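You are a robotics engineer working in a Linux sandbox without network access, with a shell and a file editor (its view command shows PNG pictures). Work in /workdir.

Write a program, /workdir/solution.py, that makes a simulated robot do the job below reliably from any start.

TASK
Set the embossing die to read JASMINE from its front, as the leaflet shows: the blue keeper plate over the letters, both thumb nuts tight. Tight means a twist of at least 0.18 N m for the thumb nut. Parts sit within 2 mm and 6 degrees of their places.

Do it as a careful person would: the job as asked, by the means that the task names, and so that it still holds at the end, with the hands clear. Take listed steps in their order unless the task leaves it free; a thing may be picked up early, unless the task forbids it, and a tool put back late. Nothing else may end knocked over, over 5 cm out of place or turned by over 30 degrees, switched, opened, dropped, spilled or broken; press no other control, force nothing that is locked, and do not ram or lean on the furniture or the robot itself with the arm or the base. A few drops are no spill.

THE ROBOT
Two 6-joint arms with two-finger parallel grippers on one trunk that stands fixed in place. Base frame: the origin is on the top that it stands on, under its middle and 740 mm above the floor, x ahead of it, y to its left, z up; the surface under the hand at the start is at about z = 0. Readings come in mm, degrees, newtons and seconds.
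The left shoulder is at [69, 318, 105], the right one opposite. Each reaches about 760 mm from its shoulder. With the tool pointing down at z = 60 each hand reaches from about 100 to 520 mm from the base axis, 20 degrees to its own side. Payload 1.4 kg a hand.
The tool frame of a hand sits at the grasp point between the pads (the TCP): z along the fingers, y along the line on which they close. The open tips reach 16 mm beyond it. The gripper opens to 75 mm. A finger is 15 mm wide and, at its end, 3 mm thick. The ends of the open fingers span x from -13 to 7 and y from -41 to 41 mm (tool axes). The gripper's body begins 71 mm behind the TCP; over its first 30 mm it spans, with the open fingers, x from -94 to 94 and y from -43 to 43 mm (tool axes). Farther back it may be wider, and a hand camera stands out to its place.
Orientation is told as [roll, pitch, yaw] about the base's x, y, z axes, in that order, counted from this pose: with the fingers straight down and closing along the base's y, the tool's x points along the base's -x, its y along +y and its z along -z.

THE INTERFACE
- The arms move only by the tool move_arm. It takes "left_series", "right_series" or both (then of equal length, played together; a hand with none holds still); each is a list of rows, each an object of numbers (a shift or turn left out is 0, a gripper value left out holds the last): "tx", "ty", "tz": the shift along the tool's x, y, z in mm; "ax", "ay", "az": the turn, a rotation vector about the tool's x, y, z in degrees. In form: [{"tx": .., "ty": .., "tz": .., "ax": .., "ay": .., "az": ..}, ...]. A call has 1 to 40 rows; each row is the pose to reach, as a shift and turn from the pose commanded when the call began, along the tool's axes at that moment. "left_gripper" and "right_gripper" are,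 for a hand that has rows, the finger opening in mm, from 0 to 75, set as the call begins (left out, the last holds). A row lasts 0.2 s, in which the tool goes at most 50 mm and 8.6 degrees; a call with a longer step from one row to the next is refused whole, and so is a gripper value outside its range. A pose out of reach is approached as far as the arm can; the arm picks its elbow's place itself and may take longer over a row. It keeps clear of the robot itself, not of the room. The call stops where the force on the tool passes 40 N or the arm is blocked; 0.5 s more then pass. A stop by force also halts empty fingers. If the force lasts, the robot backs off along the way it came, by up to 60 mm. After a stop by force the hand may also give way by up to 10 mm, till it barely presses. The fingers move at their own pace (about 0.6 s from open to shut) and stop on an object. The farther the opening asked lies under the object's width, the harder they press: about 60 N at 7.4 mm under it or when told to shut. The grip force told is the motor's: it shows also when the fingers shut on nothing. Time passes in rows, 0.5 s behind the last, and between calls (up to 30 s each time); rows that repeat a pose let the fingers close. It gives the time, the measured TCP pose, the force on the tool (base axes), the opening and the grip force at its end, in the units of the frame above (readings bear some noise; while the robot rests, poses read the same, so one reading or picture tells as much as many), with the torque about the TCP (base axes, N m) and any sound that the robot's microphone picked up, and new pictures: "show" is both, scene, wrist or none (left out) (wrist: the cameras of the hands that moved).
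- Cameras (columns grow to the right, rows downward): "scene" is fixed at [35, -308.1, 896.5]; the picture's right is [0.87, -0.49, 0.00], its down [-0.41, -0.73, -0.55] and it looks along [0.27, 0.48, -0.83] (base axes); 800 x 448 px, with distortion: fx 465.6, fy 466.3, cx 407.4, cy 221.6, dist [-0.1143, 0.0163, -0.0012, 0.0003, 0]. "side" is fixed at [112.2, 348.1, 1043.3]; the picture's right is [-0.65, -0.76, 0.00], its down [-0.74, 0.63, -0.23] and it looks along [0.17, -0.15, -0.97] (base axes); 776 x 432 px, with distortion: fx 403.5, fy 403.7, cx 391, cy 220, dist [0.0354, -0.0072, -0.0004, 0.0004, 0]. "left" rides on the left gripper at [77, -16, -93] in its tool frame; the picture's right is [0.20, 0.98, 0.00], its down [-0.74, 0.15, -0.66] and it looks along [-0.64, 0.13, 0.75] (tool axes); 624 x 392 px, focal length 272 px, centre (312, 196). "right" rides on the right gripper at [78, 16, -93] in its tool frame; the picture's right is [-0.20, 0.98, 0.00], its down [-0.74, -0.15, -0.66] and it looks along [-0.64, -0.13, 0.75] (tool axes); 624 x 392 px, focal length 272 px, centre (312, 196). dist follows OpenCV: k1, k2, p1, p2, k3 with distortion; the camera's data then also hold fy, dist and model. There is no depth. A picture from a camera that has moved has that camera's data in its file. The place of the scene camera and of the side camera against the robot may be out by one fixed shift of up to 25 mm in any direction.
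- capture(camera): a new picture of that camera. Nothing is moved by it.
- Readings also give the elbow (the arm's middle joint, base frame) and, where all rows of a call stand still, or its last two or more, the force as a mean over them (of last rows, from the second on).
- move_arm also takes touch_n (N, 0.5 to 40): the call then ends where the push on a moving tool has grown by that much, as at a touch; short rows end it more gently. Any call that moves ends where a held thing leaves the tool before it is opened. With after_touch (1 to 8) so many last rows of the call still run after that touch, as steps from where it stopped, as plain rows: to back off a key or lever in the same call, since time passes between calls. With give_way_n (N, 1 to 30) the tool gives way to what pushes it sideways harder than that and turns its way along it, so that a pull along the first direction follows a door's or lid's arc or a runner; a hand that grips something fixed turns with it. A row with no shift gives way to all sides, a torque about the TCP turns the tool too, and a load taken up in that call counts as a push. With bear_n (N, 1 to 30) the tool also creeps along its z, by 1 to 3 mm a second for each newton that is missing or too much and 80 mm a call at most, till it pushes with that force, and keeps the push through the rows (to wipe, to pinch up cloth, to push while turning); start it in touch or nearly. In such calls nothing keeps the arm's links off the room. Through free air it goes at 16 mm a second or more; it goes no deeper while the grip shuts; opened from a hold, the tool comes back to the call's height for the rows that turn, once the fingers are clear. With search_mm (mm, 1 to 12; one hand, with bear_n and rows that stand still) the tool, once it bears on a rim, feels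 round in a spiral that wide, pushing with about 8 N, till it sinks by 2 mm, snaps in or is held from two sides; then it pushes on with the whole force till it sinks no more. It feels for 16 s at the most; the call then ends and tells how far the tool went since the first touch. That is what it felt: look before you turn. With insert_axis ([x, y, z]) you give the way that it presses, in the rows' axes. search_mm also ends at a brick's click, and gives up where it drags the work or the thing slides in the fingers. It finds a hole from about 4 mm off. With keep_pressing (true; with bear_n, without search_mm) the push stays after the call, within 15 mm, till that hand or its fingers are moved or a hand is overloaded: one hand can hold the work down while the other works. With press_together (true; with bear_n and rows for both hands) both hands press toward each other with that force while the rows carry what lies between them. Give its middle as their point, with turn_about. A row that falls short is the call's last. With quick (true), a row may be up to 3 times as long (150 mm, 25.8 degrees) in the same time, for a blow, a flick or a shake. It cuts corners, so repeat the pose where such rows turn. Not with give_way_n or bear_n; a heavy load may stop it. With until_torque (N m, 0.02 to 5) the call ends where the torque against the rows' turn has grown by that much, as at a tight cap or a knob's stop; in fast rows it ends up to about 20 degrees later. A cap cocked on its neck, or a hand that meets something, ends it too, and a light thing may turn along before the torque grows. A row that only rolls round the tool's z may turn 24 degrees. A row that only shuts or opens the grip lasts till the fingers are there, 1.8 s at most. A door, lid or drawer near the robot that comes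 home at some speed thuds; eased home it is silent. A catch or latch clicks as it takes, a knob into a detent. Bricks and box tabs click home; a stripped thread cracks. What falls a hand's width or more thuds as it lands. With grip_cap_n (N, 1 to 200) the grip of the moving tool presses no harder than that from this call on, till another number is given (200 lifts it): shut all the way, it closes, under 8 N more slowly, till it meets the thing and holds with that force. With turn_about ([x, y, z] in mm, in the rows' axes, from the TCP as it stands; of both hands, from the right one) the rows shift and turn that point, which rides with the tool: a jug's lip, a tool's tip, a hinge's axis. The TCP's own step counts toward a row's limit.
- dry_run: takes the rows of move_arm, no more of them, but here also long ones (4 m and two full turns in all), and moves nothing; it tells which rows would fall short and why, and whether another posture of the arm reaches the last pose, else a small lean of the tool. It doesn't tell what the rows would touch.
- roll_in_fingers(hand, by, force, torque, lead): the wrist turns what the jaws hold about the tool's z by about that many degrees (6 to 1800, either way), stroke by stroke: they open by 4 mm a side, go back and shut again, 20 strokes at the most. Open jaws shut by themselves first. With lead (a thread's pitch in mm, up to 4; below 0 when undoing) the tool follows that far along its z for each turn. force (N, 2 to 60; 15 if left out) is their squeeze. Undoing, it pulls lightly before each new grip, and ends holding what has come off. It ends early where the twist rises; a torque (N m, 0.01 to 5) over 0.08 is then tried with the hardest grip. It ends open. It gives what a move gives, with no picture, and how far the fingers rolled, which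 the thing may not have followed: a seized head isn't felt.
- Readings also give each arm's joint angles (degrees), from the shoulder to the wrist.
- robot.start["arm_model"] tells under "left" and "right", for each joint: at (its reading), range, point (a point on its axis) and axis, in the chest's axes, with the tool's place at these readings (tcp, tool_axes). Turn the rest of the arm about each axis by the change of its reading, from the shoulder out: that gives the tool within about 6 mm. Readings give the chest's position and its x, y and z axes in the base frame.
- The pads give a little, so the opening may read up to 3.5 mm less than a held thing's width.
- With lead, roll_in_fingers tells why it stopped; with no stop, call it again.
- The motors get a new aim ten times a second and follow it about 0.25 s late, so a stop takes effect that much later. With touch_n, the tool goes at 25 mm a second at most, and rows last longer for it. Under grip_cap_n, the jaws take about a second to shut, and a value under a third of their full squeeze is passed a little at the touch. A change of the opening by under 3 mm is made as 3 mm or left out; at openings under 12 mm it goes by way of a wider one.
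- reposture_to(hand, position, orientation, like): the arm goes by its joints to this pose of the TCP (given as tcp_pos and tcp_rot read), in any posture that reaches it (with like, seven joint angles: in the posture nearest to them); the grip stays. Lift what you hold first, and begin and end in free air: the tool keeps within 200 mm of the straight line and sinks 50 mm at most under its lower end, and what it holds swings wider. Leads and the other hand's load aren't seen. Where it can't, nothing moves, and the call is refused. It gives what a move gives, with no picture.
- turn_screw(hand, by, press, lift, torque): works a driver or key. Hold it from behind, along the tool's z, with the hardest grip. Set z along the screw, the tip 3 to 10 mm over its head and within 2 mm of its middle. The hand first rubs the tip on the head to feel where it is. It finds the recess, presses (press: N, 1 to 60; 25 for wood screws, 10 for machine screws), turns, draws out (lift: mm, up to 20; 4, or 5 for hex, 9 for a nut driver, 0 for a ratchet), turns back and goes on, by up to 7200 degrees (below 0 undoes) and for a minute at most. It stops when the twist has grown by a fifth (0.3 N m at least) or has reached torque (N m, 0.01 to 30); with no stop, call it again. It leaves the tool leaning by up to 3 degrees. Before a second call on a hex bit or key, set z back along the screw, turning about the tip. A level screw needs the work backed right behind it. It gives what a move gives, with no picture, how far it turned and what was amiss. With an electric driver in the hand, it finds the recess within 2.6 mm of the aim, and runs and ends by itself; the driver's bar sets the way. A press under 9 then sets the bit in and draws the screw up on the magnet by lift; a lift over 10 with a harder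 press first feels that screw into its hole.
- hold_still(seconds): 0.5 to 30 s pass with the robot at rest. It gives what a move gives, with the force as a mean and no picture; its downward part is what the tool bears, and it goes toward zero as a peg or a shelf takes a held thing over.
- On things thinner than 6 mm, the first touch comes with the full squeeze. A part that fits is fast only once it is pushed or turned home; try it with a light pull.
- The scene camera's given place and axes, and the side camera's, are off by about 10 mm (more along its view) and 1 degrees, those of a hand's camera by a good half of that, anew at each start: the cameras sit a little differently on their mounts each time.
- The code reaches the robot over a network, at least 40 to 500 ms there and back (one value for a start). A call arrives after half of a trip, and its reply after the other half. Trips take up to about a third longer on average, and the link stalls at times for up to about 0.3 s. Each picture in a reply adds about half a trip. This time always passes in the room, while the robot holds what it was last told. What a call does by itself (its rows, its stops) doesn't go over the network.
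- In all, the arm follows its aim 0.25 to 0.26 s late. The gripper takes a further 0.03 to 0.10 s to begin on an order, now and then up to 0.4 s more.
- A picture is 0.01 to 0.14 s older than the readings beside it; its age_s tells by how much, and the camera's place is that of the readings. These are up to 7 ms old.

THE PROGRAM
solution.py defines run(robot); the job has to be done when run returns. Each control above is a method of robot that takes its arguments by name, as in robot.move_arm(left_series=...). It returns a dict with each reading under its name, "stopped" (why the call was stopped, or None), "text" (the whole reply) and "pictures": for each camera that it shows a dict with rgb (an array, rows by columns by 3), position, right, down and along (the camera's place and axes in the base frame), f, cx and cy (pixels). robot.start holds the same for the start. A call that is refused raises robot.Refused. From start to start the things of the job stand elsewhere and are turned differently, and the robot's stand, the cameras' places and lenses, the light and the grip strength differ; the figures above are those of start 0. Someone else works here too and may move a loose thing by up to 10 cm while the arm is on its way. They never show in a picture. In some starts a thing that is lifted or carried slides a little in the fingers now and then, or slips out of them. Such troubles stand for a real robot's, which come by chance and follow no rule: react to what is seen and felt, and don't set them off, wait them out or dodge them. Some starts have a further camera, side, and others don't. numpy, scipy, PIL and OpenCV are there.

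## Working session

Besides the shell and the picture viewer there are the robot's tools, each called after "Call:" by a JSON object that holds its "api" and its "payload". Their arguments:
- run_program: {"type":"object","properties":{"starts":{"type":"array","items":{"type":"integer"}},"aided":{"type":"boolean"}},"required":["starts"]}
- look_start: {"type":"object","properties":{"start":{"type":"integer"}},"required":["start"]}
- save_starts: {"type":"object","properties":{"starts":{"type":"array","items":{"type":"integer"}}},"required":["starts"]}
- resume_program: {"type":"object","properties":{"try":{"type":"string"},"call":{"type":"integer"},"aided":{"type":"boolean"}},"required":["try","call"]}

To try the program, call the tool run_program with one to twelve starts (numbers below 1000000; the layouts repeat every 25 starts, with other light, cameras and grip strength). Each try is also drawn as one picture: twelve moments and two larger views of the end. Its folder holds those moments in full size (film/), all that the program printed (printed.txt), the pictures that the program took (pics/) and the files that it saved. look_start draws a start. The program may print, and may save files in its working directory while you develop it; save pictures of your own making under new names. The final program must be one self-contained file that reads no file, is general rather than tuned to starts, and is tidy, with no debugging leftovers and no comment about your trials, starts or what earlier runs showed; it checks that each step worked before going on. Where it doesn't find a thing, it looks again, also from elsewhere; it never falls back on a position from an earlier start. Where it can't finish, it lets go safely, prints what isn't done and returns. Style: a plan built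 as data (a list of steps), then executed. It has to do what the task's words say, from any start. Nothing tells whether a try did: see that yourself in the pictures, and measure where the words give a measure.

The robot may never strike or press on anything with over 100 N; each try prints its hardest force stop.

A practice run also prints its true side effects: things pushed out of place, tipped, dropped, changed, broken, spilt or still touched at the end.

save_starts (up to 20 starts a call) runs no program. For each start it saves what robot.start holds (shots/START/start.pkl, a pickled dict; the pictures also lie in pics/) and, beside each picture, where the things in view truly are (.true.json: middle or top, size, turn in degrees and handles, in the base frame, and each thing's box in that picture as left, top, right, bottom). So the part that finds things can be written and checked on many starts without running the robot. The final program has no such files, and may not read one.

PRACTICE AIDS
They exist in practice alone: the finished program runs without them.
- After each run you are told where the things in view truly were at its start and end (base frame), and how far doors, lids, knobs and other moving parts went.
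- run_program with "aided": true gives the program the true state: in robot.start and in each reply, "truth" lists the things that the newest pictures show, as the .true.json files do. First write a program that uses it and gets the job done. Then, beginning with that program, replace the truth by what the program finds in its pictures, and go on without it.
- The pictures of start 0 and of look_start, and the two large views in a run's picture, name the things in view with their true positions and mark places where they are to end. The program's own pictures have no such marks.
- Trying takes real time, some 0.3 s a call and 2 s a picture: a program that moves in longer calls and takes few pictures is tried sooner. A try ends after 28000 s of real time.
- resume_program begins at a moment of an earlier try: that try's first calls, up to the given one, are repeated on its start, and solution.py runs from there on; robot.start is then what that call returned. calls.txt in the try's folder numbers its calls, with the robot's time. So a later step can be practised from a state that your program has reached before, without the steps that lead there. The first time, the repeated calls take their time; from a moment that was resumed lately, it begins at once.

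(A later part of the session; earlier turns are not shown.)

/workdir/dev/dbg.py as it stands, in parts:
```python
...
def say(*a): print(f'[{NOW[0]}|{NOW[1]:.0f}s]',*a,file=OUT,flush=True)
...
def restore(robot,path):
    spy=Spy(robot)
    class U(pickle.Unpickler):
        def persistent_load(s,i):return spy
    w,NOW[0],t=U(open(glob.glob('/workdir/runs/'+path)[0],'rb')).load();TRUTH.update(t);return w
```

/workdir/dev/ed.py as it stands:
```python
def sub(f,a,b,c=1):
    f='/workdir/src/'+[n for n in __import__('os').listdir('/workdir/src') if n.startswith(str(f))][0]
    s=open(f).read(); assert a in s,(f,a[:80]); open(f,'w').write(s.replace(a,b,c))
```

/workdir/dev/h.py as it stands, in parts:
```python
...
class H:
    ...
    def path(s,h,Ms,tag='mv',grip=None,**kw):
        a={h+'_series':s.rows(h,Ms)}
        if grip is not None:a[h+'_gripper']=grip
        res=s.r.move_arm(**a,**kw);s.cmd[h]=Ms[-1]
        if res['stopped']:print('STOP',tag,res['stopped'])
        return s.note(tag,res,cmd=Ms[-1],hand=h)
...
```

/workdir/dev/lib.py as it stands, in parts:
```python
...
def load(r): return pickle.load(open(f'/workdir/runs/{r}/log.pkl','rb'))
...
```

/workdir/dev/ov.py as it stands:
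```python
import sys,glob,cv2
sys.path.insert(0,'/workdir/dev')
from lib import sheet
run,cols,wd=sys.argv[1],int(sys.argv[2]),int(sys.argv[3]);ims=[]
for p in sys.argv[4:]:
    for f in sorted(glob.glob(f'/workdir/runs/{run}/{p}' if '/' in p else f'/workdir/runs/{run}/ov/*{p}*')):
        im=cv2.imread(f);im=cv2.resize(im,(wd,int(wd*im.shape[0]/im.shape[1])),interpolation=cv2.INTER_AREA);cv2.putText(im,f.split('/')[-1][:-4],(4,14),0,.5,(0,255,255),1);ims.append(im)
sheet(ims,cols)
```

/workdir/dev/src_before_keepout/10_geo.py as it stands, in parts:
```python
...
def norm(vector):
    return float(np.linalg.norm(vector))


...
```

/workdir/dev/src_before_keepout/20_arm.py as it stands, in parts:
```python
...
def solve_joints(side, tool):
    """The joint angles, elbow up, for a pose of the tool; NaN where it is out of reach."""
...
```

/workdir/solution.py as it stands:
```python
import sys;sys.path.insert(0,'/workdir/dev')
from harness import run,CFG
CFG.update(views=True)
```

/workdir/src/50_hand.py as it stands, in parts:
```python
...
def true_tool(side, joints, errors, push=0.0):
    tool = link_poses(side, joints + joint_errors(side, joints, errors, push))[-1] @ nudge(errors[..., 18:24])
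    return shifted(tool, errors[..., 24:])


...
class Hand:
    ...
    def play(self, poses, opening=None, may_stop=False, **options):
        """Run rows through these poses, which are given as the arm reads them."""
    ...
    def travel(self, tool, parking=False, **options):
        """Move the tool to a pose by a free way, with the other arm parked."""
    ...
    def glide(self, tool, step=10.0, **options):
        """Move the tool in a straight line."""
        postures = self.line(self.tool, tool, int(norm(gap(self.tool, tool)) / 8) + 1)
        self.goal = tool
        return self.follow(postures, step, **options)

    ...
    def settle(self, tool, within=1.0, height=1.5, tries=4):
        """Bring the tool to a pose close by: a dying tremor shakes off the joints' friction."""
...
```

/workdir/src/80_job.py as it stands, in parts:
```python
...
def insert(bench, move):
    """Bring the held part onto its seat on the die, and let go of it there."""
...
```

```bash
cd /workdir/dev; cat > t62.py <<'E'
from lib import *
np.set_printoptions(precision=1,suppress=True,linewidth=200)
run,side=sys.argv[1:3]
LOG,STATE=pickle.load(open(f'/workdir/runs/{run}/log.pkl','rb'))
L={n:(name,kw,res) for n,name,kw,res in LOG}
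for r in sys.argv[3:]:
    lo,hi=map(int,r.split('-'));print()
    for n,s,cmd,rd,anch,_,F,Tq,w in STATE:
        if lo<=n<=hi and s==side:
            print(n,L[n][0][:4],'look' if 'show' in L[n][1] else '    ',rd[:3,3],solve_joints(side,rd),'cmd-rd',solve_joints(side,cmd)-solve_joints(side,rd),'F',F,w)
E
python3 t62.py 047_start31 left 57-63 88-92 285-291 304-310 386-396
```

```text
57 move      [597.  474.1  67.7] [-16.6  62.1  24.9  66.4  98.2  13.4] cmd-rd [-0.2 -0.9  1.4 -2.3  0.1 -0.5] F [-4.3 -2.2 -0.2] 37.0
58 move look [601.6 475.4  62.4] [-16.5  62.7  25.1  64.9  98.3  13.4] cmd-rd [-0.2 -1.5  1.1 -0.9  0.  -0.5] F [6.6 1.8 1.8] 37.0
59 move      [594.4 468.9  85.2] [-16.9  59.8  25.5  67.3  95.5  13.5] cmd-rd [-0.2 -1.4  1.8 -1.2 -0.3  0.2] F [-4.8 -2.2 -1.9] 37.0
60 move look [595.5 469.1  86.9] [-16.9  60.2  24.3  67.7  95.6  13.5] cmd-rd [-0.3 -1.8  2.9 -1.6 -0.4  0.2] F [4.5 0.1 0.9] 37.0
61 move      [600.9 472.2  68.9] [-16.4  56.1  37.   57.4  97.4  11.2] cmd-rd [ 0.2  1.2 -1.6  0.7  0.4 -0.3] F [-10.4  -2.7  -2.6] 37.0
62 move      [601.4 471.6  28.3] [-16.3  55.8  46.5  49.   97.4  11.3] cmd-rd [ 0.1  1.  -0.2 -0.1  0.3  0.4] F [-1.5 -0.2  0.5] 37.0
63 move look [601.4 471.5  28.3] [-16.3  55.8  46.5  49.   97.4  11.3] cmd-rd [ 0.1  1.  -0.2 -0.1  0.2  0.3] F [-0.9  0.   0.4] 37.0

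88 move      [583.4 463.5  58.6] [-16.3  61.4  27.3  68.7  97.1  13.2] cmd-rd [-0.2 -0.9  0.2 -0.6  0.3  0.4] F [8.  2.9 0. ] 37.0
89 move look [584.8 464.3  57.7] [-16.3  61.3  27.7  68.   97.   13.1] cmd-rd [-0.2 -0.8 -0.2  0.1  0.3  0.4] F [7.4 2.7 1.4] 37.0
90 move      [575.3 463.9  22.8] [-16.3  54.9  47.9  54.6  97.5  11.6] cmd-rd [-0.2  1.3 -1.4 -1.5  0.6 -0.2] F [-7.5 -2.4 -2.2] 37.0
91 move      [584.  467.   14.9] [-16.2  57.3  45.4  54.   97.8  11.6] cmd-rd [-0.  -0.4  0.6 -0.5 -0.1  0.2] F [-2.4  0.2  0. ] 37.0
92 move look [584.1 467.   15. ] [-16.2  57.3  45.3  54.   97.8  11.6] cmd-rd [-0.  -0.4  0.7 -0.5 -0.1  0.2] F [-2.3 -0.9 -0.6] 37.0

285 move      [605.9 476.6  87.9] [-17.4  59.1  27.1  62.8  94.2   9.8] cmd-rd [-0.1  0.4 -0.5  0.4  0.6  0.4] F [-8.  -2.1 -2.6] 37.2
286 move look [604.3 476.3  84.6] [-17.4  59.3  27.5  62.9  94.3   9.9] cmd-rd [-0.1  0.3 -0.8  0.3  0.5  0.3] F [-5.  -3.  -2.5] 37.2
287 move      [648.8 495.8  59.3] [-17.   63.7  28.4  49.   97.6   9.5] cmd-rd [ 0.2  1.2 -2.1  1.4  0.4 -0.2] F [-6.5 -1.9 -1.7] 37.2
288 move      [649.2 495.8  46.4] [-17.   58.8  41.7  39.   97.7   9.7] cmd-rd [ 0.2  1.9 -1.3  1.2  0.3  0.3] F [-10.2  -3.1  -1.4] 37.2
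289 move      [646.9 495.3  25.1] [-17.   61.9  39.4  40.7  97.7   9.7] cmd-rd [-0.  -0.5  0.5 -0.1 -0.1 -0. ] F [-4.  -1.6 -1.4] 37.2
290 move      [646.1 494.8  25.5] [-17.   62.   38.9  41.4  97.7   9.7] cmd-rd [-0.1 -1.   1.3 -0.8 -0.1 -0.1] F [-5.6 -2.  -0.8] 37.2
291 move look [646.2 494.7  25.8] [-17.   62.   38.8  41.4  97.6   9.7] cmd-rd [-0.1 -1.   1.4 -0.9  0.  -0. ] F [-1.7 -0.7 -0.8] 37.2

304 move      [601.3 471.2  65. ] [-16.9  63.4  22.9  66.6  94.8   9.6] cmd-rd [-0.4 -1.  -0.  -0.8  0.2 -0. ] F [ 7.   1.5 -0.3] 37.0
305 move look [603.3 472.   68.3] [-16.9  64.2  20.8  67.3  94.8   9.5] cmd-rd [-0.4 -1.8  2.  -1.5  0.2  0. ] F [6.7 1.2 1.3] 37.0
306 move      [605.1 470.1  97. ] [-17.3  62.3  18.5  68.6  92.6   9. ] cmd-rd [-0.3 -2.1  4.  -1.7 -0.3 -0.3] F [-2.6 -1.2 -0.2] 37.0
307 repo      [610.1 471.4 113.5] [-17.2  61.7  16.7  68.3  92.7   8.9] cmd-rd [-0.   0.6  1.8  0.3 -0.1  0.1] F [-0.6  0.4  2.4] 37.0
308 move      [603.9 470.1  94.6] [-17.3  59.6  24.4  65.5  92.6   9.3] cmd-rd [-0.2  0.6 -1.8  1.3 -0.1  0.3] F [4.8 1.5 1.2] 37.0
309 move look [603.2 470.1  97. ] [-17.3  58.9  25.3  65.1  92.6   9.3] cmd-rd [-0.2  1.3 -2.8  1.7 -0.1  0.3] F [-5.5 -2.7 -2.4] 37.0
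310 move      [497.2 399.5 130.5] [-12.5  30.1  65.2  63.4  92.4   6. ] cmd-rd [ 0.2  1.5 -1.6  2.9 -0.1 -0.4] F [-7.4 -1.7 -3.9] 75.0

386 move      [603.8 474.3  99.3] [-17.9  62.6  17.4  69.2  91.8   8.5] cmd-rd [-0.2 -0.7  3.7 -1.5 -0.1  0.1] F [-2.6 -1.4  0.5] 37.0
387 move look [602.5 473.8  95.5] [-17.9  63.7  16.   70.3  91.8   8.5] cmd-rd [-0.2 -1.8  5.1 -2.6 -0.1  0.1] F [-2.7 -0.6  0.1] 37.0
388 move      [636.2 492.1  44.3] [-17.1  64.3  28.9  52.   97.3   9.8] cmd-rd [ 0.3  0.3 -1.  -0.   0.4  0.2] F [-5.5 -1.2 -1.5] 37.0
389 move      [640.4 493.4  38.8] [-17.1  59.2  41.2  41.7  97.4   9.5] cmd-rd [ 0.2  1.2 -0.5  0.2  0.2 -0.3] F [-11.4  -3.   -2.2] 37.0
390 move      [638.1 492.7  20.1] [-17.1  61.2  40.8  42.   97.4   9.7] cmd-rd [ 0.  -0.1 -0.5  0.3 -0.  -0.1] F [-6.1 -1.2 -2.5] 37.0
391 move      [639.6 492.8  24.2] [-17.1  61.4  39.7  42.6  97.2   9.5] cmd-rd [ 0.1 -0.3  0.2 -0.2  0.1  0. ] F [3.4 0.8 0.1] 37.0
392 move look [639.6 492.8  24. ] [-17.1  61.4  39.8  42.6  97.2   9.5] cmd-rd [ 0.1 -0.3  0.1 -0.1  0.1  0. ] F [ 0.4 -0.6  0.2] 37.0
393 move      [638.1 492.3  19.7] [-17.   60.5  42.3  40.8  97.9  10.3] cmd-rd [ 0.3 -0.8  0.3 -0.3  0.4  0.2] F [5.9 2.4 0.2] 37.0
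394 move      [636.7 492.4  15.4] [-17.   60.7  42.8  40.6  98.   10. ] cmd-rd [ 0.  -0.3 -0.6  0.3 -0.   0.2] F [-3.   0.  -0.8] 37.0
395 move      [639.1 491.9  26. ] [-16.9  60.   42.2  40.9  98.1  10.4] cmd-rd [-0.   0.3 -0.6  0.3 -0.1 -0.1] F [0.3 0.5 1. ] 37.0
396 move look [639.1 492.   25.8] [-16.9  60.   42.3  40.9  98.1  10.4] cmd-rd [ 0.   0.3 -0.6  0.3 -0.1 -0.1] F [-0.6  0.  -0.5] 37.0
```

```bash
cd /workdir/dev; cat > t63.py <<'E'
from lib import *
import sys
np.set_printoptions(precision=1,suppress=True,linewidth=200)
for run in sorted(glob.glob('/workdir/runs/'+sys.argv[1]+'_*/log.pkl')):
    LOG,STATE=pickle.load(open(run,'rb'))
    L={n:(name,kw,res) for n,name,kw,res in LOG};last={};R=[]
    for n,s,cmd,rd,anch,_,F,Tq,w in STATE:
        if n in L and 'show' in L[n][1] and s in last:R.append((solve_joints(s,rd)[2],norm(gap(last[s],rd)[:3])))
        last[s]=rd
    R=np.array(R);far=R[:,0]<70
    print(run.split('/')[-2],len(R),'far',far.sum(),np.percentile(R[far,1],[50,90,100]) if far.any() else '','near',np.percentile(R[~far,1],[50,90,100]),'>0.7:',(R[:,1]>.7).sum(),'blocked',sum('blocked' in (r.get('stopped') or '') for _,_,_,r in LOG))
E
python3 t63.py '04[4-7]'; cat ../src/90_plan.py
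```

```text
044_start26 241 far 64 [0.3 0.8 1.6] near [0.  0.1 0.7] >0.7: 10 blocked 0
044_start41 85 far 14 [0.1 0.6 0.9] near [0.1 0.3 1.1] >0.7: 4 blocked 0
044_start52 109 far 63 [0.2 0.8 2.4] near [0.1 0.4 1. ] >0.7: 9 blocked 0
044_start55 93 far 53 [0.1 0.5 0.9] near [0.1 0.4 0.8] >0.7: 4 blocked 0
044_start58 106 far 59 [0.1 0.5 1.4] near [0.1 0.6 1.2] >0.7: 9 blocked 0
044_start69 87 far 31 [0.2 0.5 2.6] near [0.1 0.4 1.1] >0.7: 4 blocked 0
046_start26 115 far 66 [0.2 0.8 2.6] near [0.1 0.5 1.2] >0.7: 10 blocked 0
046_start35 94 far 47 [0.1 0.6 3.1] near [0.1 0.4 0.8] >0.7: 5 blocked 0
046_start41 23 far 3 [0.4 0.6 0.6] near [0.1 0.5 1.2] >0.7: 1 blocked 0
046_start47 81 far 17 [0.2 0.7 1.2] near [0.1 0.4 1.4] >0.7: 5 blocked 0
047_start31 213 far 126 [ 1.   6.4 14.4] near [0.1 0.5 7.9] >0.7: 76 blocked 4
047_start32 96 far 61 [0.2 1.9 5.9] near [0.1 0.9 2.1] >0.7: 14 blocked 0
047_start38 78 far 20 [0.2 0.6 0.9] near [0.1 0.3 0.7] >0.7: 3 blocked 0
047_start41 80 far 12 [0.2 0.4 0.8] near [0.1 0.4 1.2] >0.7: 3 blocked 0
047_start42 108 far 56 [0.2 0.5 1.7] near [0.1 0.6 5. ] >0.7: 8 blocked 0
# ---------------------------------------------------------------- the steps

def find_die(bench):
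    bench.survey()
    bench.refresh_views()
    bench.survey()
    first = bench.seek(bench.die)
    for hand in (first, first.other):
        bench.calibrate(hand)
    if bench.find_front() > 0:
        bench.calibration.turn_die()
        bench.die.pose = bench.die.pose @ flat(0, 0, 0, 180)


def find_parts(bench):
    bench.read_tray()
    bench.correct_cameras()
    bench.find_leaflet(20 if len(bench.views) > 1 else 30)
    bench.seek(bench.all("plate")[0])
    while len(bench.all("nut")) < len(STUDS):
        known = [nut.pose[:2, 3] for nut in bench.all("nut")]
        where = next(where for _, where, _ in bench.candidates("nut", 3)
                     if all(norm(where[:2, 3] - place) > 22 for place in known))
        bench.things.append(Thing("nut", where, 15))
        bench.seek(bench.things[-1])


def next_fetch(bench):
    """Of the plate and the nuts that lie too far for a proper grasp: the easiest one to bring nearer, and how.
    If none can be had, a nut that may be in the way."""
    def moves(parts, avoided=()):
        for part in parts:
            with contextlib.suppress(Trouble):
                yield part, stopover_move(bench, part, seats_of(bench, part), avoided=avoided)

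    loose = [part for part in bench.all("nut") + bench.all("plate") if part.seat is None]
    for part in loose:
        if part.margin:
            bench.seek(part)
    far = [part for part in loose if direct_move(bench, part, seats_of(bench, part)).cost >= DETOUR]
    beside = [nut for nut in loose if nut.kind == "nut" and any(0 < apart(nut, part) < 200 for part in far)]
    options = list(moves(far)) or list(moves(beside, far))
    return min(options, key=lambda option: option[1].cost, default=(None, None))


def fetch_far_parts(bench):
    for _ in range(8):
        part, move = next_fetch(bench)
        if part is None:
            return
        if take(bench, part, move):
            set_down(move.hand, move)


def read_word(bench):
    """For each pocket: how well the right letter shows in it the right way up, and how well anything else."""
    right, other = np.zeros(len(WORD)), np.zeros(len(WORD))
    for x in (0, -45, 45):
        hand, view = bench.look_at(apply(bench.die.pose, (x, 0, 20)), (150, 190, 240))
        if hand is None:
            continue
        die = bench.see_die(hand, view)
        for k, letter in enumerate(WORD):
            seat = die @ pocket_seat(k)
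            scores = {(name, turn * (name not in SYMMETRIC)): score for turn in (0, 180)
                      for name, (score, _) in bench.letter_scores(view, seat, (turn,)).items()}
            score = scores.pop((letter, 0))
            if score > right[k]:
                right[k], other[k] = score, max(scores.values())
        if (right > np.maximum(other, 0.25)).all():
            break
    return right, other


def check_word(bench):
    for letter, right, other in zip(WORD, *read_word(bench)):
        block = bench.block(letter)
        if max(right, other) < 0.12:
            block.seat, block.margin = None, 1
            bring(bench, block)
        elif other > right + 0.2:
            raise Trouble(f"the die does not read {WORD} at the {letter}")


def lay_plate(bench):
    bring(bench, bench.all("plate")[0])


def fasten_nut(bench, stud):
    nut = next((nut for nut in bench.all("nut") if nut.seat is not None and nut.seat[0, 3] == stud), None)
    if nut is None:
        nut = min((nut for nut in bench.all("nut") if nut.seat is None),
                  key=lambda nut: (not nut.fallen, direct_move(bench, nut, seats_of(bench, nut)).cost))
        bring(bench, nut)
    screw_down(bench, nut)


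def clear_hands(bench):
    recover(bench)
    for hand in bench.hands:
        hand.park()


SURVEY = [("find the die and its front", find_die), ("find the letters, the plate and the nuts", find_parts)]


def assembly(bench):
    return ([("fetch the far parts", fetch_far_parts)]
            + [(f"set the {block}", bring, block) for block in letter_order(bench)]
            + [("check the word", check_word), ("lay the keeper plate", lay_plate)]
            + [(f"fasten nut {n + 1}", fasten_nut, stud) for n, stud in enumerate(STUDS)])


def recover(bench):
    """After a trouble: get the hands empty and clear of the work."""
    for hand in bench.hands:
        if hand.load:
            hand.grip(0, may_stop=True)
        thing, lost = hand.load, hand.load and hand.width < 5
        if lost:
            let_go(hand, levelled(hand.tool @ hand.hold, 0), 40)
            thing.margin, thing.fallen = 1, True
        if hand.tool[2, 3] < 85:
            hand.rise(90 - hand.tool[2, 3], 6, may_stop=True)
        if lost:
            check_if_seated(bench, thing)
        elif thing:
            move = Move(0, hand, inverse(hand.hold), hand.source, False)
            with contextlib.suppress(Trouble):
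                move = stopover_move(bench, thing, seats_of(bench, thing))
            set_down(hand, move)
    for thing in bench.things:
        thing.margin = max(thing.margin, thing.fallen)


def perform(bench, step):
    name, action, *arguments = step
    for attempt in range(6):
        try:
            if attempt:
                recover(bench)
            action(bench, *arguments)
            print(f"done: {name}")
            return True
        except (Trouble, ValueError, bench.robot.Refused) as trouble:
            print(f"trouble with '{name}': {trouble}")
    return False


def run(robot):
    bench = Bench(robot)
    plan = list(SURVEY)
    while plan and perform(bench, plan[0]):
        if plan.pop(0) == SURVEY[-1]:
            plan += assembly(bench)
    perform(bench, ("clear the hands", clear_hands))
    if plan:
        print("NOT DONE: " + "; ".join(step[0] for step in plan))
```

```bash
cd /workdir; cat build.sh; cat dev/dbg.py | head -70; ls runs/047_start31 | grep ck_ | head -5; cat runs/047_start31/calls.txt | sed -n 55,58p | cut -c1-150
```

```text
#!/bin/sh
# build.sh final -> self-contained solution.py ; build.sh dev "CFG args" -> harness
cd /workdir
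if [ "$1" = final ]; then cat src/*.py > solution.py; else
printf "import sys;sys.path.insert(0,'/workdir/dev')\nfrom harness import run,CFG\nCFG.update(%s)\n" "${2:-views=True}" > solution.py; fi
# dev-only hooks: log calls, fits and overlays into the run folder
import lib,os
from lib import *
OUT=open('out.txt','w');LOG=[];T0=time.time()
def say(*a): print(f'[{NOW[0]}|{NOW[1]:.0f}s]',*a,file=OUT,flush=True)
NOW=[0,0.];TRUTH={}
class Spy:
    def __init__(s,r):s.r=r;s.start=r.start;s.Refused=r.Refused;s.keep(r.start)
    def keep(s,res):
        for t in res.get('truth') or []:
            k=t['name'] if 'nut' not in t['name'] else None
            if k:TRUTH[k]=t
        if res.get('truth'):TRUTH['nuts']=[t for t in res['truth'] if 'nut' in t['name']]
    def __getattr__(s,n):
        f=getattr(s.r,n)
        def g(**kw):
            res=f(**kw);NOW[0]+=1;NOW[1]=res.get('t',NOW[1]);s.keep(res)
            if res.get('stopped'):say('STOPPED',n,res['stopped'])
            LOG.append((NOW[0],n,{k:v for k,v in kw.items() if 'series' not in k},{k:v for k,v in res.items() if k not in('pictures','truth')}))
            return res
        return g
def overlay(tag,v,items,sc=2,box=None):
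    os.makedirs('ov',exist_ok=True);cv2.imwrite(f'ov/{NOW[0]:04d}_{tag}.jpg',draw(v,items,sc,.6,box),[1,88])
def tt(name):
    t=TRUTH.get(name);return t and (t['centre'],t['yaw'],t['tilt'],t['foot_top_z'])
def extra(res): return ' | '.join(l for l in res['text'].split('\n') if l and not l.startswith(('left_','right_','chest','t:')))[:400]
def save(): pickle.dump(LOG,open('log.pkl','wb'));say('real',time.time()-T0,'cpu',time.process_time())
STATE=[]
_note=lib.Hand.note
def note(s,reply):
    _note(s,reply);STATE.append((NOW[0],s.side,s.command,s.reading,s.anchored,reply.get(s.side+'_mean force'),s.force,s.torque,s.width))
lib.Hand.note=note
def save(): pickle.dump((LOG,STATE),open('log.pkl','wb'));say('real',time.time()-T0,'cpu',time.process_time())
class _P(pickle.Pickler):
    def persistent_id(s,o): return 'robot' if isinstance(o,Spy) else None
def checkpoint(w,name):
    with open(f'ck_{name}_{NOW[0]}.pkl','wb') as f:_P(f).dump((w,NOW[0],TRUTH))
def restore(robot,path):
    spy=Spy(robot)
    class U(pickle.Unpickler):
        def persistent_load(s,i):return spy
    w,NOW[0],t=U(open(glob.glob('/workdir/runs/'+path)[0],'rb')).load();TRUTH.update(t);return w
ck_checkword_617.pkl
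ck_clearhands_852.pkl
ck_fasten1_644.pkl
ck_fasten2_763.pkl
ck_fetchparts_56.pkl
55 128.8 s move_arm
56 129.6 s move_arm
57 137.3 s move_arm
58 138.2 s move_arm
```

```bash
cd /workdir; cat dev/ed.py; python3 - <<'E'
import sys;sys.path.insert(0,'dev')
from ed import sub
sub('50','''        count = int(length[-1]) + 2
        marks = np.clip((np.arange(count + 1) - 0.5) / (count - 1), 0, 1) * length[-1]
''','''        speeds = np.convolve(np.ones(int(length[-1]) + 1), np.ones(RAMP[0]))
        marks = np.r_[0, np.cumsum(speeds)] * length[-1] / speeds.sum()
''')
sub('50','''WEIGHTS = {''','''RAMP = [2]
WEIGHTS = {''')
E
cat > solution.py <<'E'
import sys;sys.path.insert(0,'/workdir/dev')
from dbg import *
import lib
np.set_printoptions(precision=1,suppress=True,linewidth=200)
def run(robot):
    b,_=restore(robot,'047_start31/ck_fetchparts_56.pkl');h=b.hands[0];L=lib.LAG.copy()
    near=true_tool('left',np.array([-13,20,85,60,92,6.]),h.errors)
    far=true_tool('left',np.array([-17,60,26,66,96,11.]),h.errors)
    low=true_tool('left',np.array([-17,52,46,52,96,11.]),h.errors)
    def watch(tag):
        z=[h.reading[2,3]]
        for k in (1,2,1,1,2):
            h.play([h.command]*k);z.append(h.reading[2,3])
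        say(tag,np.array(z)-z[-1],'miss',gap(h.goal,h.tool)[:3])
    for ramp,lead in ((2,1),(4,1),(5,1),(4,.5),(4,0),(2,0)):
        lib.RAMP[0]=ramp;lib.LAG=L*lead
        try:
            h.travel(near,opening=37);h.travel(far);watch(f'ramp {ramp} lead {lead} travel')
            h.glide(low,6);watch('   glide down')
            h.glide(far,8);watch('   glide up')
            h.settle(far,.01,.01,1);watch('   settle')
        except lib.Trouble as e:say(e)
E
```

```text
def sub(f,a,b,c=1):
    f='/workdir/src/'+[n for n in __import__('os').listdir('/workdir/src') if n.startswith(str(f))][0]
    s=open(f).read(); assert a in s,(f,a[:80]); open(f,'w').write(s.replace(a,b,c))
```

Call:
{"api": "resume_program", "payload": {"try": "047_start31", "call": 56}}

```text
start 31: the program ran to its end; ended at 263 s after 106 calls; force stops 0; side effects: none; picture: runs/048_start31/film.png
truly, at the start (base frame, mm): letter j block middle [462.0, 411.0, 19.0], turned -152.0 degrees; letter a block middle [504.0, 433.0, 19.0], turned -152.0 degrees; letter s block middle [488.0, 361.0, 19.0], turned -152.0 degrees; letter m block middle [615.0, 428.0, 19.0], turned -152.0 degrees; letter i block middle [530.0, 383.0, 19.0], turned -152.0 degrees; letter n block middle [632.0, 500.0, 19.0], turned -152.0 degrees; letter e block middle [589.0, 478.0, 19.0], turned -152.0 degrees; keeper plate middle [235.0, -5.0, 18.0], turned -156.0 degrees; thumb nut middle [167.0, 97.0, 9.0], turned -159.0 degrees; thumb nut middle [77.0, 85.0, 9.0], turned -138.0 degrees; leaflet middle [494.0, -34.0, 133.0], turned -138.0 degrees; plate rest middle [235.0, -5.0, 7.0], turned -156.0 degrees; letter o block middle [547.0, 455.0, 19.0], turned -152.0 degrees
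truly, at the end (base frame, mm): letter j block middle [462.0, 411.0, 19.0], turned -152.0 degrees; letter a block middle [504.0, 433.0, 19.0], turned -152.0 degrees; letter s block middle [488.0, 361.0, 19.0], turned -152.0 degrees; letter m block middle [615.0, 428.0, 19.0], turned -152.0 degrees; letter i block middle [530.0, 383.0, 19.0], turned -152.0 degrees; letter n block middle [632.0, 500.0, 19.0], turned -152.0 degrees; letter e block middle [589.0, 478.0, 19.0], turned -152.0 degrees; keeper plate middle [235.0, -5.0, 18.0], turned -156.0 degrees; thumb nut middle [167.0, 97.0, 9.0], turned -159.0 degrees; thumb nut middle [77.0, 85.0, 9.0], turned -138.0 degrees; letter o block middle [547.0, 455.0, 19.0], turned -153.0 degrees; letter tray middle [560.0, 431.0, 7.0], turned -152.0 degrees; letter l block middle [573.0, 406.0, 19.0], turned -152.0 degrees; letter t block middle [658.0, 450.0, 19.0], turned -152.0 degrees
```

```bash
cd /workdir; cat runs/048_start31/out.txt | cut -c1-150
```

```text
[63|140s] ramp 2 lead 1 travel [10.3 -5.4  2.2  2.3  0.   0. ] miss [ -2.3  -0.3 -18.6]
[69|146s]    glide down [-5.7 -2.9 -2.7  0.   0.   0. ] miss [ 0.7 -1.1 12.2]
[75|152s]    glide up [ 6.3  2.9  2.3 -0.1 -0.1  0. ] miss [ -2.5  -0.3 -17.4]
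[81|160s]    settle [-0.1 -0.2 -0.2 -0.1 -0.1  0. ] miss [-0.2 -0.1 -0.7]
[82|164s] STOPPED move_arm stopped in row 11 (left hand): the arm was blocked; the commanded pose is now the measured one
[82|164s] the left arm was stopped: stopped in row 11 (left hand): the arm was blocked; the commanded pose is now the measured one
[92|176s] ramp 5 lead 1 travel [2.1 0.1 0.1 0.1 0.  0. ] miss [ 3.1 -0.7 14.9]
[98|184s]    glide down [-4.8 -0.4 -0.2 -0.2 -0.1  0. ] miss [-2.1  0.3  6.1]
[104|191s]    glide up [ 5.   1.8  2.  -0.1 -0.1  0. ] miss [ -2.6  -0.5 -19.1]
[110|198s]    settle [-1.9  2.4  2.3  2.2  2.1  0. ] miss [-0.3 -0.7  1.6]
[117|209s] ramp 4 lead 0.5 travel [-3.5  2.3  2.3  0.1  0.1  0. ] miss [-1.5 -2.3 -7.4]
[123|216s]    glide down [ 4.6 -3.3 -0.2 -0.1 -0.1  0. ] miss [-0.2 -0.8  7.3]
[129|222s]    glide up [ 3.2  2.3 -0.2 -0.1 -0.1  0. ] miss [ -1.7  -1.2 -16.8]
[135|230s]    settle [ 2.6 -0.4 -0.3 -0.2 -0.1  0. ] miss [-1.   0.7 -3. ]
[136|234s] STOPPED move_arm stopped in row 11 (left hand): the arm was blocked; the commanded pose is now the measured one
[136|234s] the left arm was stopped: stopped in row 11 (left hand): the arm was blocked; the commanded pose is now the measured one
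[144|243s] ramp 2 lead 0 travel [ 9.5  0.4  2.  -0.1 -0.1  0. ] miss [ -0.5  -5.4 -13.3]
[150|249s]    glide down [-5.2 -5.5 -0.1 -0.1 -0.1  0. ] miss [ 0.6 -4.   7.2]
[156|255s]    glide up [ 2.5  2.1 -0.1 -0.1  0.   0. ] miss [ -0.8  -3.1 -13.2]
[162|263s]    settle [-13.5   2.6  -0.2  -0.1  -0.1   0. ] miss [0.4 0.7 4.6]
```

```bash
cd /workdir; sed -n '293,322p;336,338p;351,373p' runs/047_start31/out.txt | cut -c1-330 | grep -v " held \| die l"; cat src/35_patterns.py; grep -n "def search" -A28 src/30_view.py
```

```text
[481|984s] move letter M left cost 4.7 tilt 35 final
[483|986s] spot l letter M 20 NONE None [636. 409.   4.] -153 ([617.0, 428.0, 19.0], -152.0, 0)
[485|989s] spot l letter M 20 NONE None [636. 409.   4.] -153 ([617.0, 428.0, 19.0], -152.0, 0)
[487|991s] spot l tray 150 [100.  45.   0.   0.   0.   4.] None [722. 480.   0.] 28 ([562.0, 431.0, 7.0], -152.0, 0)
[489|994s] tray [('J', 483, 394, -153, 1), ('A', 754, 480, -152, 0), ('S', 506, 345, -153, 1), ('M', 634, 408, -155, 0), ('I', 311, 202, -137, 0), ('N', 296, 188, -137, 0), ('E', 282, 175, -137, 0), ('T', 673, 428, -155, 0), ('O', 572, 436, -159, 0), ('L', 733, 513, 31, 0)]
[489|994s] move letter M left cost 4.7 tilt 35 final
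[491|998s] spot l letter M 20 [-9.42 -9.41 -4.37  0.5  -0.15  0.83] 0.61 65 [625. 399.   4.] -154 ([617.0, 428.0, 19.0], -152.0, 0)
[491|998s] move letter M left cost 3.9 tilt 30 final
[493|1000s] spot l letter M 20 NONE None [625. 399.   4.] -154 ([617.0, 428.0, 19.0], -152.0, 0)
[497|1004s] spot l letter M 20 NONE None [625. 399.   4.] -154 ([617.0, 428.0, 19.0], -152.0, 0)
[499|1006s] spot l tray 150 [115.  70.   0.   0.   0.   0.] None [838. 550.   0.] 28 ([562.0, 431.0, 7.0], -152.0, 0)
[499|1006s] tray [('J', 483, 394, -153, 1), ('A', 754, 480, -152, 1), ('S', 506, 345, -153, 1), ('M', 625, 399, -154, 1), ('I', 311, 202, -137, 0), ('N', 296, 188, -137, 0), ('E', 282, 175, -137, 0), ('T', 673, 428, -155, 0), ('O', 572, 436, -159, 0), ('L', 733, 513, 31, 0)]
[501|1009s] spot l letter M 150 [14.32  8.03 -2.38 -0.76  0.03 -0.68] 0.72 92 [639. 407.   0.] -155 ([617.0, 428.0, 19.0], -152.0, 0)
[501|1009s] move letter M left cost 4.7 tilt 35 final
[503|1013s] spot l letter M 20 NONE None [639. 407.   0.] -155 ([617.0, 428.0, 19.0], -152.0, 0)
[505|1015s] spot l letter M 20 [11.59  3.43  5.89 -0.15  0.91  0.77] 0.96 116 [651. 410.   0.] -154 ([617.0, 428.0, 19.0], -152.0, 0)
[505|1015s] move letter M left cost 6.2 tilt 38 final
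[507|1017s] spot l letter M 20 [ 6.55  0.69  6.99  0.36 -0.17 -0.64] 0.82 99 [657. 411.   0.] -155 ([617.0, 428.0, 19.0], -152.0, 0)
[512|1028s] again NONE 0.28 36
[515|1033s] spot l letter M 150 NONE 0.28 28 [657. 411.   0.] -155 ([617.0, 428.0, 19.0], -152.0, 0)
[515|1033s] fallen? letter M 150 [] ([617.0, 428.0, 19.0], -152.0, 0)
[517|1038s] spot l letter M 150 NONE None [657. 411.   0.] -155 ([617.0, 428.0, 19.0], -152.0, 0)
[517|1038s] fallen? letter M 150 [(3, [531.0, 417.0, 16.0], 0.8, 80), (0, [598.0, 387.0, 16.0], 0.84, 63), (0, [645.0, 409.0, 15.0], 0.74, 61), (1, [487.0, 397.0, 16.0], 0.6, 41)] ([617.0, 428.0, 19.0], -152.0, 0)
[517|1038s] spot l letter M 10 NONE None [657. 411.   0.] -155 ([617.0, 428.0, 19.0], -152.0, 0)
[517|1038s] spot l letter M 10 NONE 0.21 28 [657. 411.   0.] -155 ([617.0, 428.0, 19.0], -152.0, 0)
[517|1038s] spot l letter M 10 [-10.92  -0.55  -1.67  -0.22  -0.58   3.56] 0.67 82 [646. 410.   0.] -151 ([617.0, 428.0, 19.0], -152.0, 0)
[517|1038s] move letter M left cost 6.0 tilt 35 final
[519|1044s] spot l letter M 20 NONE None [646. 410.   0.] -151 ([617.0, 428.0, 19.0], -152.0, 0)
[521|1046s] spot l letter M 20 [ 5.2   0.54  5.87  0.09  0.68 -2.4 ] 0.92 120 [652. 411.   0.] -154 ([617.0, 428.0, 19.0], -152.0, 0)
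[526|1057s] again [ 0.79 -1.13 -0.87  0.34  0.08  0.08] 0.65 85
[547|1103s] ===== set the letter S
[549|1107s] spot l letter S 150 [ 3.67 -1.08  0.09 -0.4   0.64 -1.23] 0.89 109 [509. 344.   0.] -154 ([490.0, 361.0, 19.0], -152.0, 0)
[549|1107s] move letter S left cost 2.0 tilt 16 final
[565|1141s] ===== set the letter A
[567|1145s] spot l letter A 150 NONE 0.42 47 [754. 480.   4.] -152 ([506.0, 433.0, 19.0], -152.0, 0)
[567|1145s] fallen? letter A 150 [] ([506.0, 433.0, 19.0], -152.0, 0)
[569|1150s] spot l letter A 150 NONE 0.15 17 [754. 480.   4.] -152 ([506.0, 433.0, 19.0], -152.0, 0)
[569|1150s] fallen? letter A 150 [(1, [598.0, 386.0, 15.0], 0.82, 86)] ([506.0, 433.0, 19.0], -152.0, 0)
[569|1150s] spot l letter A 10 NONE 0.17 19 [754. 480.   4.] -152 ([506.0, 433.0, 19.0], -152.0, 0)
[571|1155s] spot l letter A 150 NONE 0.07 7 [754. 480.   4.] -152 ([506.0, 433.0, 19.0], -152.0, 0)
[571|1155s] fallen? letter A 150 [(99, [749.0, 699.0, 11.0], 0.6, 59)] ([506.0, 433.0, 19.0], -152.0, 0)
[571|1155s] trouble with 'set the letter A': the letter A is out of reach
[574|1161s] fallen? letter A 150 [(0, [710.0, 726.0, 15.0], 0.57, 40)] ([506.0, 433.0, 19.0], -152.0, 0)
[574|1161s] spot l letter A 10 NONE None [760. 709.  13.] 132 ([506.0, 433.0, 19.0], -152.0, 0)
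[574|1161s] spot l letter A 150 NONE None [760. 709.  13.] 132 ([506.0, 433.0, 19.0], -152.0, 0)
[576|1166s] fallen? letter A 150 [] ([506.0, 433.0, 19.0], -152.0, 0)
[576|1166s] spot l letter A 150 NONE None [760. 709.  13.] 132 ([506.0, 433.0, 19.0], -152.0, 0)
[578|1170s] fallen? letter A 150 [] ([506.0, 433.0, 19.0], -152.0, 0)
[578|1170s] spot l letter A 150 NONE None [760. 709.  13.] 132 ([506.0, 433.0, 19.0], -152.0, 0)
[580|1174s] fallen? letter A 150 [] ([506.0, 433.0, 19.0], -152.0, 0)
[580|1174s] spot l letter A 150 NONE None [760. 709.  13.] 132 ([506.0, 433.0, 19.0], -152.0, 0)
[582|1180s] fallen? letter A 150 [(1, [529.0, 415.0, 16.0], 0.86, 86), (1, [597.0, 385.0, 16.0], 0.79, 74)] ([506.0, 433.0, 19.0], -152.0, 0)
[582|1180s] spot l letter A 10 [-230.68 -293.83  -11.41 -102.6    20.78   52.97] 0.89 109 [529. 415.   0.] -155 ([506.0, 433.0, 19.0], -152.0, 0)
[582|1180s] spot l letter A 150 [-230.68 -293.83  -11.41 -102.6    20.78   52.97] 0.89 109 [529. 415.   0.] -155 ([506.0, 433.0, 19.0], -152.0, 0)
[582|1180s] move letter A left cost 2.1 tilt 16 final
[584|1184s] spot l letter A 20 [ 1.64  0.67  1.42 -0.18  0.42 -0.05] 0.90 113 [531. 416.   0.] -155 ([506.0, 433.0, 19.0], -152.0, 0)
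# ---------------------------------------------------------------- how the things look from afar

def leaflet_line(z, x0, x1):
    """Points across the leaning leaflet at one height, on both sides of its middle."""
    xs = np.arange(x0, x1, 6.0)
    return grid(np.r_[-xs, xs], [(z - 133) * 0.49], z)


def letter_pattern(letter):
    points = patch(7, 8, LETTER_TOP, step=0.7)
    distance = stroke_distance(letter, points)
    return [("ink", 1, points[distance < 1]), ("ink", -1, points[distance > 2])]


PATTERNS = {
    "die": [("grey", 0.6, patch(122, 29, -2)), ("grey", 0.1, patch(138, 10, -19, hole=(128, 99))),
            ("table", 0.35, patch(120, 56, -14, hole=(999, 40))), ("table", 0.15, patch(168, 40, -14, hole=(150, 99))),
            ("table", -0.5, patch(122, 29, -2)), ("grey", -0.2, patch(120, 50, -14, hole=(999, 38)))],
    "tray": [("grey", 0.45, patch(136, 64, 10)), ("table", -0.5, patch(136, 64, 10)),
             ("table", 0.55, patch(160, 87, 7, hole=(146, 73))), ("dark", 0.2, patch(105, 40, 20))],
    "plate": [("blue", 0.8, patch(122, 22, 8, hole=(74, 12))), ("blue", -0.3, patch(66, 4, 6)),
              ("blue", -0.6, patch(142, 44, 6, hole=(130, 31))), ("table", 0.2, patch(142, 48, -4, hole=(132, 36)))],
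    "nut": [("brass", 0.7, ring(4, 12, 14)), ("brass", -0.7, ring(24, 32, 10)), ("table", 0.3, ring(24, 36, 10))],
    "block": [("dark", 0.8, patch(7, 8, 24, step=1.5)), ("ink", 1, patch(5, 6, LETTER_TOP, step=1.5)),
              ("dark", -0.6, ring(24, 30, 14)), ("ink", -1, ring(11, 16, LETTER_TOP))],
    "fallen block": [("dark", 1, ring(0, 9, 0)), ("dark", -1, ring(24, 32, 0))],
    "fallen nut": [("brass", 1, ring(0, 9, 0)), ("brass", -1, ring(24, 32, 0))],
    "leaflet": [("paper", 0.2, leaflet_line(z, 0, 205)) for z in (8, 70, 135, 200, 259)]
               + [("paper", -0.1, leaflet_line(z, 218, 250)) for z in (40, 135, 230)]
               + [("paper", -0.25, leaflet_line(282, 0, 205)), ("table", 0.25, leaflet_line(-14, 0, 205))],
    **{letter: letter_pattern(letter) for letter in STROKES},
}
LEVELS = {"die": (DIE_TOP,), "tray": (0,), "plate": (14, 0), "nut": (0,), "block": (2,), "leaflet": (0,)}


81:def search(views, pattern, centre, span, step, yaws, count=1, apart=40.0):
82-    """The best places [(score, pose)] of a pattern on the level of a centre and within span of it.
83-    A pattern is a list of (material, weight, points at one height)."""
84-    reach = int(max(np.linalg.norm(points[:, :2], axis=1).max() for _, _, points in pattern) / step) + 2
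85-    half = np.ceil(np.broadcast_to(span, 2) / step).astype(int)
86-    xs, ys = (centre[k] + step * np.arange(-half[k] - reach, half[k] + reach + 1) for k in (0, 1))
87-    cells = np.stack(np.meshgrid(xs, ys, centre[2:], indexing="ij"), -1)[:, :, 0]
88-    layers = [sum(view.looks(material, cells + points[0, 2] * UP) for view in views) for material, _, points in pattern]
89-    best = np.full(tuple(2 * half + 1), -np.inf)
90-    best_yaw = np.zeros_like(best)
91-    for yaw in yaws:
92-        score = 0
93-        for layer, (_, weight, points) in zip(layers, pattern):
94-            kernel = np.zeros((2 * reach + 1,) * 2, np.float32)
95-            at = np.rint(points @ rot((0, 0, yaw)).T / step).astype(int) + reach
96-            np.add.at(kernel, (at[:, 0], at[:, 1]), weight / len(points))
97-            score = score + cv2.matchTemplate(layer, kernel, cv2.TM_CCORR)
98-        best_yaw[score > best] = yaw
99-        best = np.maximum(best, score)
100-    xs, ys = xs[reach:-reach], ys[reach:-reach]
101-    found = []
102-    for _ in range(count):
103-        i, j = np.unravel_index(np.argmax(best), best.shape)
104-        found.append((float(best[i, j]), flat(xs[i], ys[j], centre[2], best_yaw[i, j])))
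105-        best[np.hypot(xs[:, None] - xs[i], ys[None] - ys[j]) < apart] = -np.inf
106-    return found
107-
108-
109-def patch(half_x, half_y, z, hole=(0, 0), step=3.0):
```

```bash
cd /workdir; rm -f dev/m.png; python3 dev/ov.py 047_start31 3 600 0046_spot 0095_spot 0111_spot 0116_spot 0567_fallen 0569_fallen 0571_fallen 0567_spot 0582_fallen
```

```text
(no output)
```

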